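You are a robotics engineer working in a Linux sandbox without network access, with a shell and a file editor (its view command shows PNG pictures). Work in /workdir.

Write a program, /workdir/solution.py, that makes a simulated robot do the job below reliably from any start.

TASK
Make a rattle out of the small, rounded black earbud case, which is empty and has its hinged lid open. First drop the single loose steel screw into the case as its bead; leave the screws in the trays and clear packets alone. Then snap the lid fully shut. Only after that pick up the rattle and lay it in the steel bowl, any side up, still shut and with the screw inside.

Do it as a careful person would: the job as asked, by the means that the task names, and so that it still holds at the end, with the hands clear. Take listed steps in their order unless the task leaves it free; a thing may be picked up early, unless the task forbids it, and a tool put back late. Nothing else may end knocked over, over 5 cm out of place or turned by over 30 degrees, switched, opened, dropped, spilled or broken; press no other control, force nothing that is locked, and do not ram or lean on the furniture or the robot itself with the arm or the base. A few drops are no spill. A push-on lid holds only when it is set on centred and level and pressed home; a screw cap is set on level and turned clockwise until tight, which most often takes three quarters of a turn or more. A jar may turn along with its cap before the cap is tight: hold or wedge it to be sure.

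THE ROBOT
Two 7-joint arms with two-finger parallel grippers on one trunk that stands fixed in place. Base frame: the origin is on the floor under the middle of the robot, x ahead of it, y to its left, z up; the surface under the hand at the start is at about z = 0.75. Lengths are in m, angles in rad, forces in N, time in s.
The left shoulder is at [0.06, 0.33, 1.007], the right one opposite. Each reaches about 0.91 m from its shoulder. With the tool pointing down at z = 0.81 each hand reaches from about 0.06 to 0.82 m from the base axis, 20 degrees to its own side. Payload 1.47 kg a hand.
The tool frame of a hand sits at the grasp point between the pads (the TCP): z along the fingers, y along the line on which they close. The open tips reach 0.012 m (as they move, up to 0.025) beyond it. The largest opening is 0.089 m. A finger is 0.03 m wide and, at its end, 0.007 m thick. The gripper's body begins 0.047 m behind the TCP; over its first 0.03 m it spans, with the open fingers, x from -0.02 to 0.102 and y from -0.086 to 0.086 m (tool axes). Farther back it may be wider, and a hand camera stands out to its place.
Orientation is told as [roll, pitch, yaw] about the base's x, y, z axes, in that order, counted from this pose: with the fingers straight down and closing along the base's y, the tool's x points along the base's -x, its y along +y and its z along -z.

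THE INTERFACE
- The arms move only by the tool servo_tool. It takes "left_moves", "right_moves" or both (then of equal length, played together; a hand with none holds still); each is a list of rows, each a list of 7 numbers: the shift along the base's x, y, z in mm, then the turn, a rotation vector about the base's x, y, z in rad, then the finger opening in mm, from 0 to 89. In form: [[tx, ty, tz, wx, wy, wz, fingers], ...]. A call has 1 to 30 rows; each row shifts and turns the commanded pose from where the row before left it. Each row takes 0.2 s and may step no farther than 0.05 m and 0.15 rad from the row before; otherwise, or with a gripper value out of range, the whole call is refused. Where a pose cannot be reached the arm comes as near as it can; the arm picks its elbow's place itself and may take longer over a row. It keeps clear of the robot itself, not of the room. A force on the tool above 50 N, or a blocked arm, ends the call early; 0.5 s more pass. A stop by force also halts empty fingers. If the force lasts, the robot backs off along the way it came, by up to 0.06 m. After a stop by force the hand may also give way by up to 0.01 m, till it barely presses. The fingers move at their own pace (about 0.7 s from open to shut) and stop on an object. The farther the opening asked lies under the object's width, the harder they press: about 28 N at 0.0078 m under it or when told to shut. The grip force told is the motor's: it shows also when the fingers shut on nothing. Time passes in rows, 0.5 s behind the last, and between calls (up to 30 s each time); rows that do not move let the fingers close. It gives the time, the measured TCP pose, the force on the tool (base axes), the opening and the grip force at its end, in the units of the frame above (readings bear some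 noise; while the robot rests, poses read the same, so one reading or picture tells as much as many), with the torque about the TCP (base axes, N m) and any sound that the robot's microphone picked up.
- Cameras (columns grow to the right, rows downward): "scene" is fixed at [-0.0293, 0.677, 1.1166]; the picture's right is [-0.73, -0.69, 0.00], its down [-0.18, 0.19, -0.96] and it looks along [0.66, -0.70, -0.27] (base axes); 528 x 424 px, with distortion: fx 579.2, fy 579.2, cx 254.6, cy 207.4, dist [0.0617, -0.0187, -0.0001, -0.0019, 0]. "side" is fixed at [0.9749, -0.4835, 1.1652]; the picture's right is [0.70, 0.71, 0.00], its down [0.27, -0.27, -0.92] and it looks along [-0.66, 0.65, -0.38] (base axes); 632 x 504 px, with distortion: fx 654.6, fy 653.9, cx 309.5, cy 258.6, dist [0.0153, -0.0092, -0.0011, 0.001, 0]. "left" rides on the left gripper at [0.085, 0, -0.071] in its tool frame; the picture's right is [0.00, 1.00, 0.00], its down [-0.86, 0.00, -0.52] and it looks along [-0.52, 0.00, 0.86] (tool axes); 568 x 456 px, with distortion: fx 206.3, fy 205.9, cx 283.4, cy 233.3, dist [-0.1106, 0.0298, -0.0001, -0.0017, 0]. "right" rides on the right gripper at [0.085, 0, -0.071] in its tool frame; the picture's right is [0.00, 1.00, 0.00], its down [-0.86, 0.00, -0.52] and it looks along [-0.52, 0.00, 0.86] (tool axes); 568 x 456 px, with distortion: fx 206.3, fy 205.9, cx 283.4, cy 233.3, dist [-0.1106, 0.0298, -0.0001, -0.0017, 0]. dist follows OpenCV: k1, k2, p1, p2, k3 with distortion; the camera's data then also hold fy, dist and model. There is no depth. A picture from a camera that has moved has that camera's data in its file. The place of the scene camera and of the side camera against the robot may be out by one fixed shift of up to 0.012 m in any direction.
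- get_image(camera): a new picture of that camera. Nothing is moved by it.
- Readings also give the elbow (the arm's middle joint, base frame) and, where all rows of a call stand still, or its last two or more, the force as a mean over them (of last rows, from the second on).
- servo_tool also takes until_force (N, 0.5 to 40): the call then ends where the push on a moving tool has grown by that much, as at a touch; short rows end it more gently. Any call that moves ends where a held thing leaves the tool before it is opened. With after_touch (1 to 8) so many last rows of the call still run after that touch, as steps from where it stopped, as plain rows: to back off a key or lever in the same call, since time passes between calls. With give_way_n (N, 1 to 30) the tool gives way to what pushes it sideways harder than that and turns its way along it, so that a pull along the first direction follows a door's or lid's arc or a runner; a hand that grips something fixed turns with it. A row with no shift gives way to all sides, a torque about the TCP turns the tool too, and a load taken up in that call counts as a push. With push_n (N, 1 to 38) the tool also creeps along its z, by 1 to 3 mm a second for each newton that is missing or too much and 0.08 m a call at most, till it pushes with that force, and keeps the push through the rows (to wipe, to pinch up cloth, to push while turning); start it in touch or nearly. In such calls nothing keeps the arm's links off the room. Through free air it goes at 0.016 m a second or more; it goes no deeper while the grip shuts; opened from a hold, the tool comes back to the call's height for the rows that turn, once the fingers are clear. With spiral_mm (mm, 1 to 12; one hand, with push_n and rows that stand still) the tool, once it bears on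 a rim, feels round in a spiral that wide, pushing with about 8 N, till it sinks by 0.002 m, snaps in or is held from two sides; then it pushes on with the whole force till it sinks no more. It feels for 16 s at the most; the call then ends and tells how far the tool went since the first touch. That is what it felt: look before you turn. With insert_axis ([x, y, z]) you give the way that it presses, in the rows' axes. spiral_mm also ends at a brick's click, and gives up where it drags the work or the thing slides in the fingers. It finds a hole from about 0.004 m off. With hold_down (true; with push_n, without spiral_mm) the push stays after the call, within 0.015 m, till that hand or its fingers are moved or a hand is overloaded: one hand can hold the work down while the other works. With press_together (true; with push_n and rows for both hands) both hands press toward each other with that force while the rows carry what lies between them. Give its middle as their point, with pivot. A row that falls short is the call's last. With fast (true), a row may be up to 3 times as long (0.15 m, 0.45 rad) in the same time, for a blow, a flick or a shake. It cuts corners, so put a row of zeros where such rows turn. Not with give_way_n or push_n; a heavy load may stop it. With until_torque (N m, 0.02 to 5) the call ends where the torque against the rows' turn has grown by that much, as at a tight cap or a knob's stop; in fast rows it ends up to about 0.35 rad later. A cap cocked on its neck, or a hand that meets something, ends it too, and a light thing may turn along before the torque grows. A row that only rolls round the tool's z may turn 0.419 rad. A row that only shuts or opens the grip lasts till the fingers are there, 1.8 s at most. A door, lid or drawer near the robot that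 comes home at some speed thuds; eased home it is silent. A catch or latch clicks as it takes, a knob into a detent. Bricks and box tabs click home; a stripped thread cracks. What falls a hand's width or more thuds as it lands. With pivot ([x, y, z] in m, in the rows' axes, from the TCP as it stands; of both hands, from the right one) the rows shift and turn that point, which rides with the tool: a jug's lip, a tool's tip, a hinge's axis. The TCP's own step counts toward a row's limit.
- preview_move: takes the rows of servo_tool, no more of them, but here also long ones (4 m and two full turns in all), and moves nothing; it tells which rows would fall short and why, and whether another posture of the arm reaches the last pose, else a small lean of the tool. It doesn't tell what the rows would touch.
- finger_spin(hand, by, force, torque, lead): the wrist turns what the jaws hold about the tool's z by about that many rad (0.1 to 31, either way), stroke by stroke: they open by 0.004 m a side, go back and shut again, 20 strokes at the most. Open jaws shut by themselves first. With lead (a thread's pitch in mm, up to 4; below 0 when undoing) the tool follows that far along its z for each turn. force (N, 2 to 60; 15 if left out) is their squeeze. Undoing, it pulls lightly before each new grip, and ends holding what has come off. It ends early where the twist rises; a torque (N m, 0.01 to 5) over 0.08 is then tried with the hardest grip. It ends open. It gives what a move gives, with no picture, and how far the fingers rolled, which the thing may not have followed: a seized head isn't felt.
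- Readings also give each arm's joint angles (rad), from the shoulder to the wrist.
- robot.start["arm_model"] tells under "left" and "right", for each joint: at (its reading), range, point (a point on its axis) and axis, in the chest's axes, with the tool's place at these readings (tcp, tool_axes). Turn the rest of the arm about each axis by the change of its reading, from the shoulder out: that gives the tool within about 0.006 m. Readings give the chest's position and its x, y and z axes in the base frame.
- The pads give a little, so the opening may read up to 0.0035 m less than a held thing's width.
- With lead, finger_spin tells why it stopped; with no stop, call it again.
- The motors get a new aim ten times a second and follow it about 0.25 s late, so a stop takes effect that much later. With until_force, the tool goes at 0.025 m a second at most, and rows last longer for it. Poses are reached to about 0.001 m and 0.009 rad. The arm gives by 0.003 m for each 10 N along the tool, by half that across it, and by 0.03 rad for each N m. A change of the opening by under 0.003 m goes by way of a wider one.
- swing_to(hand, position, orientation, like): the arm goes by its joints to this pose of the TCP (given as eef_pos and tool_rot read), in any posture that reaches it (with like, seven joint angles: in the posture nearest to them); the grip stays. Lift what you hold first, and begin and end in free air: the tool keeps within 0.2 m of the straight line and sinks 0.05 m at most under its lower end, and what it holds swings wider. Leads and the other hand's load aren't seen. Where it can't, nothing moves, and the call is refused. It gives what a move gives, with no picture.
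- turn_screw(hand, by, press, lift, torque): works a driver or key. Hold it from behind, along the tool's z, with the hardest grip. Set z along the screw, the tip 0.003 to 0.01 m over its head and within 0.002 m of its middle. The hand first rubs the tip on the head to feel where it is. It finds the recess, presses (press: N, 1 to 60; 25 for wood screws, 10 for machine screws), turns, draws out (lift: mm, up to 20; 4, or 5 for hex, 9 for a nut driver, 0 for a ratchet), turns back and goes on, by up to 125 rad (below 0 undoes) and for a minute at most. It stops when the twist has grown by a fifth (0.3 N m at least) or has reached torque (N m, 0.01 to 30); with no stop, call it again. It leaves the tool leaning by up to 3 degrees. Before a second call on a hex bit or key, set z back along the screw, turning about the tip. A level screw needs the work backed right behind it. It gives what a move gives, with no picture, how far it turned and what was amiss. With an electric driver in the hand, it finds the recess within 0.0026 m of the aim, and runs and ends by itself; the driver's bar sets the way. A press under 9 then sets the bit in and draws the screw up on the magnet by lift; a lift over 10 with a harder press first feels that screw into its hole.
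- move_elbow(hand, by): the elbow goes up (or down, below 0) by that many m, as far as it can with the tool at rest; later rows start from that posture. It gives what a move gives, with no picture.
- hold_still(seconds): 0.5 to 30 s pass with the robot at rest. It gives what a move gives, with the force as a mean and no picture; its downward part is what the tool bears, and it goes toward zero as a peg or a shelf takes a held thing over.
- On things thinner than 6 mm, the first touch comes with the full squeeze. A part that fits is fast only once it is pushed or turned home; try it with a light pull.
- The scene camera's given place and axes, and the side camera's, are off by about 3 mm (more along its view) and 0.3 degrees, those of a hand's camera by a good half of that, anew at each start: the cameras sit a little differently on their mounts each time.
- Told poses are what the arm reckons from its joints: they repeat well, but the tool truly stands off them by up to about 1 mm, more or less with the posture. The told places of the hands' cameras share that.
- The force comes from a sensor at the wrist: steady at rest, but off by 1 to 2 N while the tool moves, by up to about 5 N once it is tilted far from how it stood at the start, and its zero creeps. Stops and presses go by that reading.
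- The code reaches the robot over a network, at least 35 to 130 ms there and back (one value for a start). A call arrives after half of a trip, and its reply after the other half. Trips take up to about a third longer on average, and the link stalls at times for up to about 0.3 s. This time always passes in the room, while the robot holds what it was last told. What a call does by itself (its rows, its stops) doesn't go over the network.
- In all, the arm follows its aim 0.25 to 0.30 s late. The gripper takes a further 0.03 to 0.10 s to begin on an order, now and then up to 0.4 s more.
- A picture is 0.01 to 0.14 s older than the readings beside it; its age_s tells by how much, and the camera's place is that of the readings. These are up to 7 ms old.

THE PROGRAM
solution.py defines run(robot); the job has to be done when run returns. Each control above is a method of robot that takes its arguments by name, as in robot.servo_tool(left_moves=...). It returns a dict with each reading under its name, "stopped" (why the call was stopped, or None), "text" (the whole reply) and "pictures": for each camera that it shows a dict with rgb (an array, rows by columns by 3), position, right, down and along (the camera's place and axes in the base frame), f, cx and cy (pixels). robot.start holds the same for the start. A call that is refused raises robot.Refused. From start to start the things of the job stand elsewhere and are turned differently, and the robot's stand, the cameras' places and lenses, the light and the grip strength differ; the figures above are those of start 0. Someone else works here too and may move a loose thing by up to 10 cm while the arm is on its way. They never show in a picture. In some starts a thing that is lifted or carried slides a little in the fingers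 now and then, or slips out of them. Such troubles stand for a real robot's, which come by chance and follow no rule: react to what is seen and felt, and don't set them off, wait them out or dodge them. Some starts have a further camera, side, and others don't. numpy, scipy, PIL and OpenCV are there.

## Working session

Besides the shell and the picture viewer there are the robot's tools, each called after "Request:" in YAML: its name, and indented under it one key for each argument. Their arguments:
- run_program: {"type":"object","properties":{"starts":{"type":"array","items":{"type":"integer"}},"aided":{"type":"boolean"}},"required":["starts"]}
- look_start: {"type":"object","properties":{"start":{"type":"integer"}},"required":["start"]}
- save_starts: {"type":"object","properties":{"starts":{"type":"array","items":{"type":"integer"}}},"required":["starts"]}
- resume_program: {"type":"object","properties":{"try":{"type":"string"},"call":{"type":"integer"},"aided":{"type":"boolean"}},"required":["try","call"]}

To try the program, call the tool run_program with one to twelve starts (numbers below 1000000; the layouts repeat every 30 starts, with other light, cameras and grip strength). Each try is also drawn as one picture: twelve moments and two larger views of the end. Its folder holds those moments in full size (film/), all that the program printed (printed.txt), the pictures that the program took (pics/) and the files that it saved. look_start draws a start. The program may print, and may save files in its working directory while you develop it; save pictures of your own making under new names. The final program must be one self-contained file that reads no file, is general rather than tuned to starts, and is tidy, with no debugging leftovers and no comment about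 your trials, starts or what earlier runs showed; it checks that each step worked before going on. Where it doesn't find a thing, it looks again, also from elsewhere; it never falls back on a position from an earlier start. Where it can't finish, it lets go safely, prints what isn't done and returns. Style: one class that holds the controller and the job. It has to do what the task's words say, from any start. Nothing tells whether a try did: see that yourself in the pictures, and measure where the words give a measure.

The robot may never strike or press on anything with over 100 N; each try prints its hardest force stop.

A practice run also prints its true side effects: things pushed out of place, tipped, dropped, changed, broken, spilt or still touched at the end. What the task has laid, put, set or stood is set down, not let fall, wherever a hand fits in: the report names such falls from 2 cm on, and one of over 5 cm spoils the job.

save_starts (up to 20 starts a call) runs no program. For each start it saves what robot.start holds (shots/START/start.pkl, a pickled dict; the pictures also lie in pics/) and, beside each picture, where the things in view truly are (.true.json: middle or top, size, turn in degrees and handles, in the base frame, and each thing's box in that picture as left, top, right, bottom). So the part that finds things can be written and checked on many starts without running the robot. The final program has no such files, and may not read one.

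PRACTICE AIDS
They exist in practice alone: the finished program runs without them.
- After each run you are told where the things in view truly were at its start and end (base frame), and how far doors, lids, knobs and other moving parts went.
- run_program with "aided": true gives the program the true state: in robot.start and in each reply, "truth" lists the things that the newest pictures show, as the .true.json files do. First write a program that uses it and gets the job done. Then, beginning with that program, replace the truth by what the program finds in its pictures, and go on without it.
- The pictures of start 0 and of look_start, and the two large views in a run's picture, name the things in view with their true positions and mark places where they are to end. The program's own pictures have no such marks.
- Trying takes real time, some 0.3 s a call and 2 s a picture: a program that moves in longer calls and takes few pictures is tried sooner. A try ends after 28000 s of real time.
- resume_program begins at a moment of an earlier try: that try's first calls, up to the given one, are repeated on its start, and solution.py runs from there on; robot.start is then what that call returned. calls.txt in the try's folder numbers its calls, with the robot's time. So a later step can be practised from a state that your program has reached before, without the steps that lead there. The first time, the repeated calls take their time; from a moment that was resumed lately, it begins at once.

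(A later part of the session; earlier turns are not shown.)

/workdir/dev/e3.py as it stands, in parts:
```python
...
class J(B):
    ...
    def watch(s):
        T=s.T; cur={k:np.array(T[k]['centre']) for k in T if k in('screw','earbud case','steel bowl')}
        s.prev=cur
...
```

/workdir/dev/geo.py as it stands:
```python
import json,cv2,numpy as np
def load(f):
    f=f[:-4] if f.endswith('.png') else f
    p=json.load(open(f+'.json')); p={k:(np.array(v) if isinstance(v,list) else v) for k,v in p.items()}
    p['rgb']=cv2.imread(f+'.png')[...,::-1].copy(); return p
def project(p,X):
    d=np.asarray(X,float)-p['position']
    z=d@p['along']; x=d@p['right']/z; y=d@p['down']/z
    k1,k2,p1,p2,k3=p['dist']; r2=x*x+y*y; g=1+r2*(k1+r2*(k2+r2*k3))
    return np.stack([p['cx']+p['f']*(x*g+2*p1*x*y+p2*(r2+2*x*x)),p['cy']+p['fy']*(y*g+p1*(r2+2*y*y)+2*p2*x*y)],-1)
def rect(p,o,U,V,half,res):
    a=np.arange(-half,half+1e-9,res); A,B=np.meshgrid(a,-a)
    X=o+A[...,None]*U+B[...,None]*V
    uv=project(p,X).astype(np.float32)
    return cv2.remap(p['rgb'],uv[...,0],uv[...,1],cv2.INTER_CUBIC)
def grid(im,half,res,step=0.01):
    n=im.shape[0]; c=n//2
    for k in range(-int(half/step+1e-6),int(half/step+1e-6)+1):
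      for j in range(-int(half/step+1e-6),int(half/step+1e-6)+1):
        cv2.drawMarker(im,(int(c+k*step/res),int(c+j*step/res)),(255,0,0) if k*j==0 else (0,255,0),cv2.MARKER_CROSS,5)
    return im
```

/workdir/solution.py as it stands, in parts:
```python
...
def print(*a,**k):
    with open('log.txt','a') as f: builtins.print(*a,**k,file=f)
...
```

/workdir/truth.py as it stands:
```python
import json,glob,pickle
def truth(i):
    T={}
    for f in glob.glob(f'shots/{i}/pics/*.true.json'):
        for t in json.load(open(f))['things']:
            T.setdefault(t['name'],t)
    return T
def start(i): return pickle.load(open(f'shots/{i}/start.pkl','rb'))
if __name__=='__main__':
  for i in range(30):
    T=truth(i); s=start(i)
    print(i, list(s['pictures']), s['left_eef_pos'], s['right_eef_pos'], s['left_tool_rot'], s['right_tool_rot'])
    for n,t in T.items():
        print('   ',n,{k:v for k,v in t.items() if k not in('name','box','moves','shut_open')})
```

```bash
cd /workdir; ls runs; grep -H -E "MOVED|LOST" runs/006_*/log.txt; for s in 6 8; do echo == $s; cut -c1-200 runs/006_start$s/log.txt | head -24; done; echo == 13;  cut -c1-260 runs/006_start13/log.txt | head -12
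```

```text
003_start1
004_start1
005_start0
006_start10
006_start11
006_start12
006_start13
006_start2
006_start3
006_start4
006_start5
006_start6
006_start7
006_start8
006_start9
runs/006_start11/log.txt:SCREW LOST
runs/006_start13/log.txt:SCREW LOST
runs/006_start13/log.txt:SCREW LOST
runs/006_start13/log.txt:SCREW LOST
runs/006_start13/log.txt:CASE LOST
runs/006_start13/log.txt:CASE LOST
runs/006_start13/log.txt:CASE LOST
runs/006_start4/log.txt:SCREW LOST
runs/006_start4/log.txt:SCREW LOST
runs/006_start4/log.txt:SCREW LOST
runs/006_start6/log.txt:SCREW LOST
runs/006_start6/log.txt:SCREW LOST
runs/006_start6/log.txt:SCREW LOST
runs/006_start6/log.txt:CASE LOST
runs/006_start6/log.txt:CASE LOST
runs/006_start6/log.txt:CASE LOST
runs/006_start8/log.txt:SCREW LOST
runs/006_start8/log.txt:SCREW LOST
== 6
survey 5 4.7   T screw [0.394, -0.306, 0.752] 65.0 5 case [0.549, -0.167, 0.76] -42.0 2 lid 100.0 bowl [0.554, 0.101, 0.773]
7 r 10.2 [0.4854, -0.1743, 0.9324] err [17.  19.6 82.4] [-0.002, 0.0, -0.501] F [0.1, 0.2, 0.2] gap 0.0888 0.0 ['right hand out of reach, approached as far as the arm can: row 4 (row 4: joint 7 at its
case_a 8 10.2   T screw [0.394, -0.306, 0.752] 65.0 5 case [0.549, -0.167, 0.76] -42.0 2 lid 100.0 bowl [0.554, 0.101, 0.773]
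9 r 13.2 [0.594, -0.2285, 0.932] err [18.1 19.1 82. ] [0.004, 0.0, 1.074] F [0.0, 0.0, -0.1] gap 0.0888 0.0 []
case_b 10 13.2   T screw [0.394, -0.306, 0.752] 65.0 5 case [0.549, -0.167, 0.76] -42.0 2 lid 100.0 bowl [0.554, 0.101, 0.773]
11 r 16.0 [0.418, -0.3716, 0.9325] err [17.9 19.2 82.5] [-0.001, -0.002, 0.824] F [-0.1, 0.3, 0.1] gap 0.0196 0.1 []
screw_over 12 16.0   T screw [0.394, -0.306, 0.752] 65.0 5 case [0.549, -0.167, 0.76] -42.0 2 lid 100.0 bowl [0.554, 0.101, 0.773]
13 r 17.5 [0.4122, -0.2862, 0.9319] err [18.2 19.8 81.9] [-0.003, -0.002, 0.315] F [0.0, 0.2, -0.1] gap 0.0196 0.0 []
14 r 18.5 [0.4122, -0.287, 0.8821] err [18.2 19.  82.1] [0.0, -0.002, 0.316] F [0.0, 0.0, 0.2] gap 0.0196 0.1 []
screw_hover 15 18.5   T screw [0.394, -0.306, 0.752] 65.0 5 case [0.549, -0.167, 0.76] -42.0 2 lid 100.0 bowl [0.554, 0.101, 0.773]
16 r 19.5 [0.4121, -0.2867, 0.8653] err [18.1 19.3 82.3] [-0.002, -0.002, 0.316] F [-0.1, -0.1, 0.3] gap 0.0196 0.0 []
17 r 21.6 [0.4123, -0.2864, 0.8465] err [18.3 19.6 81.5] [-0.002, -0.002, 0.316] F [0.0, 0.0, 0.3] gap 0.0196 0.1 []
18 r 22.9 [0.4121, -0.2868, 0.929] err [18.1 19.2 82. ] [-0.002, -0.004, 0.316] F [0.0, 0.1, 0.1] gap 0.0196 0.1 []
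screw_low 19 22.9   T screw [0.394, -0.306, 0.752] 65.0 5 case [0.549, -0.167, 0.76] -42.0 2 lid 100.0 bowl [0.554, 0.101, 0.773]
20 r 24.0 [0.4122, -0.2867, 0.9288] err None [-0.002, -0.004, 0.316] F [-0.3, -0.1, 0.0] gap 0.0 22.8 []
21 r 25.7 [0.4124, -0.2869, 0.8816] err [18.4 19.1 81.6] [-0.002, -0.002, 0.316] F [-0.1, -0.3, 0.2] gap 0.0 22.8 []
22 r 26.9 [0.4122, -0.2866, 0.9321] err [18.2 19.4 82.1] [-0.004, -0.004, 0.316] F [0.1, -0.1, 0.1] gap 0.0 22.5 []
screw_held 23 26.9   T screw [0.394, -0.306, 0.752] 65.0 5 case [0.549, -0.167, 0.76] -42.0 2 lid 100.0 bowl [0.554, 0.101, 0.773]
SCREW LOST
24 r 28.4 [0.4189, -0.3716, 0.9319] err [18.8 19.2 81.9] [-0.002, 0.0, 0.825] F [0.3, 0.1, 0.1] gap 0.02 0.1 []
screw_over 25 28.4   T screw [0.394, -0.306, 0.752] 65.0 5 case [0.549, -0.167, 0.76] -42.0 2 lid 100.0 bowl [0.554, 0.101, 0.773]
26 r 30.0 [0.4126, -0.2867, 0.932] err [18.6 19.3 82. ] [-0.005, 0.0, 0.317] F [0.2, -0.1, 0.0] gap 0.02 0.0 []
27 r 31.1 [0.4122, -0.2866, 0.8821] err [18.2 19.4 82.1] [-0.003, 0.002, 0.311] F [0.2, 0.2, 0.0] gap 0.02 0.1 []
screw_hover 28 31.1   T screw [0.394, -0.306, 0.752] 65.0 5 case [0.549, -0.167, 0.76] -42.0 2 lid 100.0 bowl [0.554, 0.101, 0.773]
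== 8
survey 5 4.0   T screw [0.418, -0.042, 0.752] 180.0 5 case [0.499, -0.167, 0.76] -42.0 2 lid 100.0 bowl [0.453, 0.189, 0.773]
case_a 8 11.8   T screw [0.418, -0.042, 0.752] 180.0 5 case [0.499, -0.167, 0.76] -42.0 2 lid 100.0 bowl [0.453, 0.189, 0.773]
case_b 10 14.7   T screw [0.418, -0.042, 0.752] 180.0 5 case [0.499, -0.167, 0.76] -42.0 2 lid 100.0 bowl [0.453, 0.189, 0.773]
screw_over 12 16.1   T screw [0.418, -0.042, 0.752] 180.0 5 case [0.499, -0.167, 0.76] -42.0 2 lid 100.0 bowl [0.453, 0.189, 0.773]
screw_hover 15 19.2   T screw [0.418, -0.042, 0.752] 180.0 5 case [0.499, -0.167, 0.76] -42.0 2 lid 100.0 bowl [0.453, 0.189, 0.773]
17 r 21.6 [0.4189, -0.0419, 0.7756] err [ 0.9  0.1 10.6] [-0.002, -0.007, -0.003] F [-0.2, -0.2, 0.8] gap 0.0198 0.0 ["stopped in row 5 (right hand): the force on the tool changed by as much as was as
screw_low 19 22.4   T screw [0.418, -0.042, 0.752] 180.0 5 case [0.499, -0.167, 0.76] -42.0 2 lid 100.0 bowl [0.453, 0.189, 0.773]
20 r 23.7 [0.4177, -0.0418, 0.7757] err None [-0.002, -0.007, -0.003] F [0.1, -0.3, 0.0] gap 0.0061 27.0 []
22 r 26.1 [0.4178, -0.0414, 0.85] err [-0.2  0.6  0. ] [0.0, 0.0, -0.003] F [0.0, -0.1, 0.0] gap 0.0061 26.7 []
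screw_held 23 26.1   T screw [0.418, -0.042, 0.827] 180.0 5 case [0.499, -0.167, 0.76] -42.0 2 lid 100.0 bowl [0.453, 0.189, 0.773]
24 r 27.1 [0.4244, -0.0529, 0.8504] err [-104.2  193.8    0.4] [-0.002, -0.002, -0.064] F [1.2, -0.6, 0.3] gap 0.0 22.7 ['stopped in row 2 (right hand): the held thing left the tool; the commanded pos
case_c 25 27.1   T screw [0.419, -0.043, 0.752] -75.0 5 case [0.499, -0.167, 0.76] -42.0 2 lid 100.0 bowl [0.453, 0.189, 0.773]
26 r 29.4 [0.489, -0.1578, 0.8492] err [-2.   2.  -0.8] [-0.002, 0.002, -1.148] F [0.1, -0.3, -0.2] gap 0.0 22.8 []
drop_hover 27 29.4   T screw [0.419, -0.043, 0.752] -75.0 5 case [0.499, -0.167, 0.76] -42.0 2 lid 100.0 bowl [0.453, 0.189, 0.773]
SCREW LOST
screw_over 29 32.0   T screw [0.419, -0.043, 0.752] -75.0 5 case [0.499, -0.167, 0.76] -42.0 2 lid 100.0 bowl [0.453, 0.189, 0.773]
screw_hover 32 34.3   T screw [0.419, -0.043, 0.752] -75.0 5 case [0.499, -0.167, 0.76] -42.0 2 lid 100.0 bowl [0.453, 0.189, 0.773]
34 r 36.7 [0.4172, -0.0412, 0.7754] err [-1.8  1.8 10.4] [-0.002, 0.0, -0.152] F [0.1, -0.2, 0.3] gap 0.0201 0.1 ["stopped in row 5 (right hand): the force on the tool changed by as much as was asked;
screw_low 36 37.5   T screw [0.419, -0.043, 0.752] -75.0 5 case [0.499, -0.167, 0.76] -42.0 2 lid 100.0 bowl [0.453, 0.189, 0.773]
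37 r 38.5 [0.4178, -0.0438, 0.7745] err None [-0.005, 0.002, -0.15] F [-4.3, -5.0, 13.3] gap 0.0 22.6 []
38 r 39.3 [0.4188, -0.0436, 0.7754] err [ -0.2  -0.6 -24.6] [-0.002, 0.0, -0.152] F [0.4, -0.2, 0.2] gap 0.0 23.3 ['stopped in row 1 (right hand): the held thing left the tool; the commanded pose is n
39 r 40.7 [0.4187, -0.0433, 0.8496] err [-0.3 -0.3 -0.4] [-0.002, -0.002, -0.152] F [0.0, -0.3, 0.1] gap 0.0 22.8 []
screw_held 40 40.7   T screw [0.431, -0.032, 0.752] -26.0 5 case [0.499, -0.167, 0.76] -42.0 2 lid 100.0 bowl [0.453, 0.189, 0.773]
SCREW LOST
== 13
survey 5 3.8   T screw [0.331, -0.21, 0.752] 168.0 5 case [0.499, -0.166, 0.76] -42.0 2 lid 100.0 bowl [0.402, 0.052, 0.773]
7 r 8.3 [0.4772, -0.1747, 0.9316] err [57.8 21.  81.6] [0.0, -0.005, -0.506] F [0.4, -0.6, -0.7] gap 0.0889 0.1 ['right hand out of reach, approached as far as the arm can: row 4 (row 4: joint 7 at its end (1 is at the shoulder); short by 0.002 m and 0.052 rad
case_a 8 8.3   T screw [0.331, -0.21, 0.752] 168.0 5 case [0.499, -0.166, 0.76] -42.0 2 lid 100.0 bowl [0.402, 0.052, 0.773]
9 r 11.2 [0.5857, -0.2233, 0.9319] err [57.  22.3 81.9] [0.003, -0.002, 1.068] F [-0.1, -0.1, -0.3] gap 0.0889 0.0 []
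case_b 10 11.2   T screw [0.331, -0.21, 0.752] 168.0 5 case [0.499, -0.166, 0.76] -42.0 2 lid 100.0 bowl [0.402, 0.052, 0.773]
11 r 13.0 [0.4221, -0.2658, 0.9317] err [56.7 21.9 81.7] [0.0, -0.004, 1.124] F [0.2, -0.5, 0.3] gap 0.0195 0.0 []
screw_over 12 13.0   T screw [0.331, -0.21, 0.752] 168.0 5 case [0.499, -0.166, 0.76] -42.0 2 lid 100.0 bowl [0.402, 0.052, 0.773]
13 r 15.1 [0.3879, -0.1884, 0.9317] err [56.9 21.6 81.7] [-0.002, 0.003, 2.072] F [0.1, 0.1, -0.4] gap 0.0195 0.2 []
14 r 16.1 [0.3873, -0.1885, 0.8817] err [56.3 21.5 81.7] [-0.002, 0.0, 2.07] F [-0.3, 0.2, -0.2] gap 0.0195 0.0 []
screw_hover 15 16.1   T screw [0.331, -0.21, 0.752] 168.0 5 case [0.499, -0.166, 0.76] -42.0 2 lid 100.0 bowl [0.402, 0.052, 0.773]
16 r 17.0 [0.388, -0.1886, 0.8646] err [57.  21.4 81.6] [-0.003, 0.002, 2.07] F [0.2, 0.1, -0.4] gap 0.0195 0.1 []
17 r 19.0 [0.3879, -0.1882, 0.8465] err [56.9 21.8 81.5] [-0.002, 0.003, 2.07] F [-0.2, 0.0, -0.2] gap 0.0195 0.1 []
```

```bash
cd /workdir; for s in 4 11; do echo == $s; cut -c1-175 runs/006_start$s/log.txt | sed 's/case \[.*//' | grep -E "screw_held|LOST|left the|case_c|screw_hover|dropped|gap 0.00" | head -24; done; python3 -c "
from truth import *
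for i in range(30):
    s=start(i); print(i,s['left_joint angles'],s['right_joint angles'])
"; grep -h "out of reach" runs/006_*/log.txt | cut -c1-330 | head
```

```text
== 4
screw_hover 15 20.2   T screw [0.442, 0.001, 0.752] -125.0 5 
20 r 24.5 [0.4419, 0.0018, 0.7752] err None [0.002, 0.002, -2.178] F [0.1, 0.1, 0.0] gap 0.006 27.3 []
22 r 27.3 [0.4418, 0.0011, 0.8505] err [-0.2  0.1  0.5] [0.002, 0.004, -2.178] F [0.0, -0.1, 0.1] gap 0.006 27.4 []
screw_held 23 27.3   T screw [0.442, 0.001, 0.827] -124.0 5 
case_c 25 29.8   T screw [0.583, -0.196, 0.826] -64.0 26 
SCREW LOST
screw_hover 32 38.0   T screw [0.541, -0.108, 0.764] -107.0 15 
39 r 44.2 [0.5437, -0.1065, 0.8146] err [  0.7  -0.5 -35.4] [0.016, 0.018, -1.885] F [0.2, 0.1, 1.0] gap 0.0 22.7 ['stopped in row 3 (right hand): the held thing left the tool
screw_held 40 44.2   T screw [0.536, -0.111, 0.761] -100.0 4 
SCREW LOST
screw_hover 45 48.9   T screw [0.537, -0.11, 0.761] -101.0 4 
screw_held 53 54.5   T screw [0.547, -0.109, 0.761] -101.0 4 
SCREW LOST
== 11
screw_hover 15 16.6   T screw [0.405, 0.152, 0.752] 158.0 5 
21 r 22.9 [0.4053, 0.1521, 0.7868] err [  0.3   0.1 -13.2] [0.005, -0.002, -0.382] F [-0.1, 0.3, 1.5] gap 0.0 21.8 ['stopped in row 3 (right hand): the held thing left the too
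screw_held 23 24.2   T screw [0.406, 0.152, 0.752] 158.0 5 
SCREW LOST
screw_hover 28 30.1   T screw [0.406, 0.152, 0.752] 158.0 5 
33 r 34.5 [0.4061, 0.1515, 0.776] err None [0.003, 0.0, -0.382] F [0.1, -0.1, 0.2] gap 0.0053 25.9 []
35 r 36.9 [0.406, 0.1516, 0.8499] err [ 0.  -0.4 -0.1] [0.003, 0.0, -0.382] F [0.0, -0.2, -0.3] gap 0.0053 25.7 []
screw_held 36 36.9   T screw [0.405, 0.152, 0.827] 159.0 22 
case_c 38 39.7   T screw [0.583, -0.195, 0.827] 114.0 22 
39 r 42.1 [0.5416, -0.1107, 0.8504] err [ 0.6 -0.9  0.4] [0.003, -0.002, -2.305] F [-0.1, 0.0, -0.1] gap 0.0053 25.7 []
42 r 44.5 [0.5417, -0.1103, 0.7963] err [ 0.7 -0.5  0.3] [0.003, -0.002, -2.304] F [0.1, -0.1, 0.2] gap 0.0053 25.1 []
dropped 46 49.0   T screw [0.54, -0.113, 0.761] 22.0 88 
0 [1.063, -0.393, -0.386, 2.065, -0.145, 1.443, -2.419] [1.344, -0.637, -0.761, 2.114, -0.424, 1.524, -2.429]
1 [0.956, -0.166, -0.438, 2.018, -0.073, 1.276, -2.597] [1.398, -0.564, -0.81, 2.1, -0.401, 1.463, -2.423]
2 [0.784, -0.157, -0.286, 2.072, -0.047, 1.22, -2.625] [1.497, -0.827, -0.953, 2.145, -0.644, 1.562, -2.398]
3 [0.803, -0.18, -0.307, 2.021, -0.056, 1.29, -2.625] [1.391, -0.562, -0.855, 2.224, -0.426, 1.332, -2.416]
4 [0.374, -0.002, 0.086, 1.899, 0.0, 1.244, -2.683] [1.386, -0.576, -0.831, 2.185, -0.422, 1.386, -2.417]
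5 [0.499, -0.07, 0.04, 1.939, 0.002, 1.272, -2.604] [1.333, -0.663, -0.763, 2.157, -0.443, 1.506, -2.424]
6 [0.698, -0.206, -0.017, 1.943, -0.003, 1.407, -2.461] [-1.091, -0.243, 0.778, 2.108, 0.18, 1.213, 2.749]
7 [0.761, -0.288, -0.112, 2.061, -0.033, 1.367, -2.484] [1.459, -0.461, -0.853, 2.032, -0.347, 1.433, -2.431]
8 [0.513, 0.026, 0.094, 1.852, -0.002, 1.264, -2.534] [1.356, -0.66, -0.749, 2.075, -0.433, 1.578, -2.424]
9 [0.716, -0.152, -0.211, 1.965, -0.031, 1.323, -2.628] [1.328, -0.682, -0.777, 2.206, -0.463, 1.471, -2.416]
10 [0.7, -0.129, 0.019, 1.833, 0.003, 1.438, -2.417] [1.487, -0.799, -0.855, 2.042, -0.574, 1.674, -2.396]
11 [0.684, -0.239, -0.244, 2.176, -0.061, 1.197, -2.67] [1.47, -0.463, -0.876, 2.08, -0.358, 1.382, -2.423]
12 [0.684, -0.269, -0.241, 1.993, -0.065, 1.41, -2.679] [1.36, -0.618, -0.777, 2.117, -0.421, 1.499, -2.426]
13 [0.695, -0.227, -0.028, 1.957, -0.005, 1.412, -2.471] [-0.983, -0.143, 0.737, 2.063, 0.103, 1.187, 2.854]
14 [0.667, -0.351, -0.278, 2.204, -0.099, 1.278, -2.707] [1.684, -0.716, -0.969, 1.95, -0.572, 1.637, -2.33]
15 [0.756, -0.279, -0.105, 2.056, -0.03, 1.361, -2.48] [1.911, -0.707, -1.545, 1.815, -0.719, 1.4, -2.618]
16 [0.473, -0.093, 0.044, 2.025, 0.005, 1.21, -2.625] [1.18, -0.408, -0.941, 2.07, -0.337, 1.335, -2.779]
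17 [0.93, -0.417, -0.476, 2.047, -0.188, 1.471, -2.634] [1.422, -0.541, -0.843, 2.128, -0.4, 1.407, -2.414]
18 [0.716, -0.12, -0.201, 2.012, -0.024, 1.248, -2.616] [1.178, -0.621, -0.862, 2.251, -0.468, 1.351, -2.615]
19 [1.583, -0.501, -1.173, 2.115, -0.485, 1.271, -2.531] [-0.901, 0.737, 1.454, 1.614, -0.737, 1.459, -2.527]
20 [0.698, -0.234, -0.239, 2.018, -0.056, 1.354, -2.665] [1.963, -0.63, -1.529, 1.799, -0.639, 1.41, -2.576]
21 [0.709, -0.14, -0.208, 2.058, -0.03, 1.22, -2.628] [1.316, -0.714, -0.738, 2.152, -0.457, 1.562, -2.424]
22 [0.681, -0.297, -0.26, 2.162, -0.08, 1.267, -2.688] [1.686, -0.845, -1.049, 2.152, -0.705, 1.518, -2.264]
23 [1.196, -0.468, -0.78, 2.089, -0.328, 1.407, -2.615] [1.417, -0.499, -0.867, 2.18, -0.386, 1.319, -2.426]
24 [0.689, -0.241, -0.243, 2.131, -0.061, 1.244, -2.669] [-0.997, 0.696, 1.442, 1.665, -0.7, 1.415, -2.606]
25 [0.691, -0.244, -0.244, 2.107, -0.061, 1.274, -2.669] [1.424, -0.513, -0.871, 1.965, -0.386, 1.527, -2.503]
26 [0.705, -0.202, -0.229, 2.023, -0.047, 1.316, -2.651] [1.824, -0.764, -1.223, 2.03, -0.714, 1.461, -2.328]
27 [0.707, -0.122, -0.204, 2.096, -0.028, 1.164, -2.627] [1.424, -0.475, -0.857, 2.133, -0.363, 1.349, -2.433]
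28 [0.661, -0.356, -0.281, 2.244, -0.101, 1.243, -2.71] [1.447, -0.389, -0.878, 2.098, -0.307, 1.311, -2.452]
29 [0.761, -0.298, -0.117, 2.028, -0.035, 1.41, -2.487] [1.063, -0.618, -0.815, 2.135, -0.438, 1.471, -2.747]
7 r 8.3 [0.4772, -0.1747, 0.9316] err [57.8 21.  81.6] [0.0, -0.005, -0.506] F [0.4, -0.6, -0.7] gap 0.0889 0.1 ['right hand out of reach, approached as far as the arm can: row 4 (row 4: joint 7 at its end (1 is at the shoulder); short by 0.002 m and 0.052 rad)']
7 r 10.2 [0.4854, -0.1743, 0.9324] err [17.  19.6 82.4] [-0.002, 0.0, -0.501] F [0.1, 0.2, 0.2] gap 0.0888 0.0 ['right hand out of reach, approached as far as the arm can: row 4 (row 4: joint 7 at its end (1 is at the shoulder); short by 0.002 m and 0.07 rad)']
84 r 86.6 [0.4981, 0.0965, 0.8499] err [ -1.  -21.1  -0.1] [-0.003, -0.002, 0.162] F [0.1, -0.1, 0.0] gap 0.0578 28.0 ['right hand out of reach, approached as far as the arm can: row 9 (row 9: joint 1 at its end (1 is at the shoulder); short by 0.021 m and 0.0 rad)']
84 r 86.6 [0.4981, 0.0965, 0.8499] err None [-0.003, -0.002, 0.162] F [0.1, -0.1, 0.0] gap 0.0578 28.0 ['right hand out of reach, approached as far as the arm can: row 9 (row 9: joint 1 at its end (1 is at the shoulder); short by 0.021 m and 0.0 rad)']
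86 r 87.5 [0.497, 0.097, 0.8495] err [ 44.  -92.   -0.5] [-0.002, 0.0, 0.164] F [0.2, -0.2, -0.2] gap 0.0578 28.1 ['right hand out of reach, approached as far as the arm can: row 1 (row 1: joint 1 at its end (1 is at the shoulder); short by 0.027 m and 0.0 rad)']
93 r 92.8 [0.4964, 0.1009, 0.7804] err [ 43.4 -88.1 -69.6] [0.0, -0.002, 0.163] F [0.2, -0.1, -0.3] gap 0.0578 27.5 ['right hand out of reach, approached as far as the arm can: row 1 (row 1: joint 1 at its end (1 is at the shoulder); short by 0.009 m and 0.0 rad)']
```

```bash
cd /workdir
cat > dev/data.py <<'E'
import glob,pickle,os,json,numpy as np
from geo import load
def entries(pattern,tags=None):
    out=[]
    for d in sorted(glob.glob('/workdir/runs/'+pattern)):
        if not os.path.exists(d+'/log.pkl'): continue
        L=pickle.load(open(d+'/log.pkl','rb'))
        fs=sorted(f for f in glob.glob(d+'/pics/*.png') if not os.path.basename(f).startswith('000'))
        for e,f in zip(L,fs):
            assert f.endswith(e['cam']+'.png'),(f,e['cam'])
            e['file']=f; e['run']=os.path.basename(d)
            if tags is None or e['tag'] in tags: out.append(e)
    return out
def sheet(ims,cols,path):
    import cv2
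    ims=list(ims)
    while len(ims)%cols: ims.append(ims[0]*0)
    cv2.imwrite(path,np.vstack([np.hstack(ims[k:k+cols]) for k in range(0,len(ims),cols)])[...,::-1])
E
python3 - <<'E'
import sys; sys.path.insert(0,'dev')
from geo import *; from data import *
ims=[]
good=lambda e:e['run'] not in('006_start6','006_start13')
for tag in ('case_b','dropped','shut'):
  k=0
  for e in entries('00[56]*',[tag]):
    if e['cam']=='scene' or not good(e): continue
    p=load(e['file']); c=e['T']['earbud case']; a=np.radians(c['yaw']); U=np.array([np.cos(a),np.sin(a),0]); V=np.array([-U[1],U[0],0])
    im=rect(p,np.array(c['centre'])+[0,0,.008]+0.008*V,U,V,0.045,0.00036)
    im=(255*(im/255.)**0.7).astype(np.uint8); cv2.putText(im,e['run'][4:]+tag,(3,12),0,.4,(255,255,0),1); ims.append(im)
sheet(ims,8,'pics/a.png')
ims=[]
for tag in ('survey','screw_over','screw_hover','screw_low'):
  for e in entries('00[56]*',[tag]):
    if not good(e): continue
    p=load(e['file']); c=e['T']['screw']
    im=rect(p,np.array(c['centre']),np.array([1,0,0]),np.array([0,1,0]),0.025,0.0004)
    cv2.putText(im,e['run'][9:]+' '+tag[-5:]+' '+e['cam'][:2],(3,12),0,.4,(255,255,0),1); ims.append(im)
sheet(ims,15,'pics/b.png')
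E
```

```text
(no output)
```

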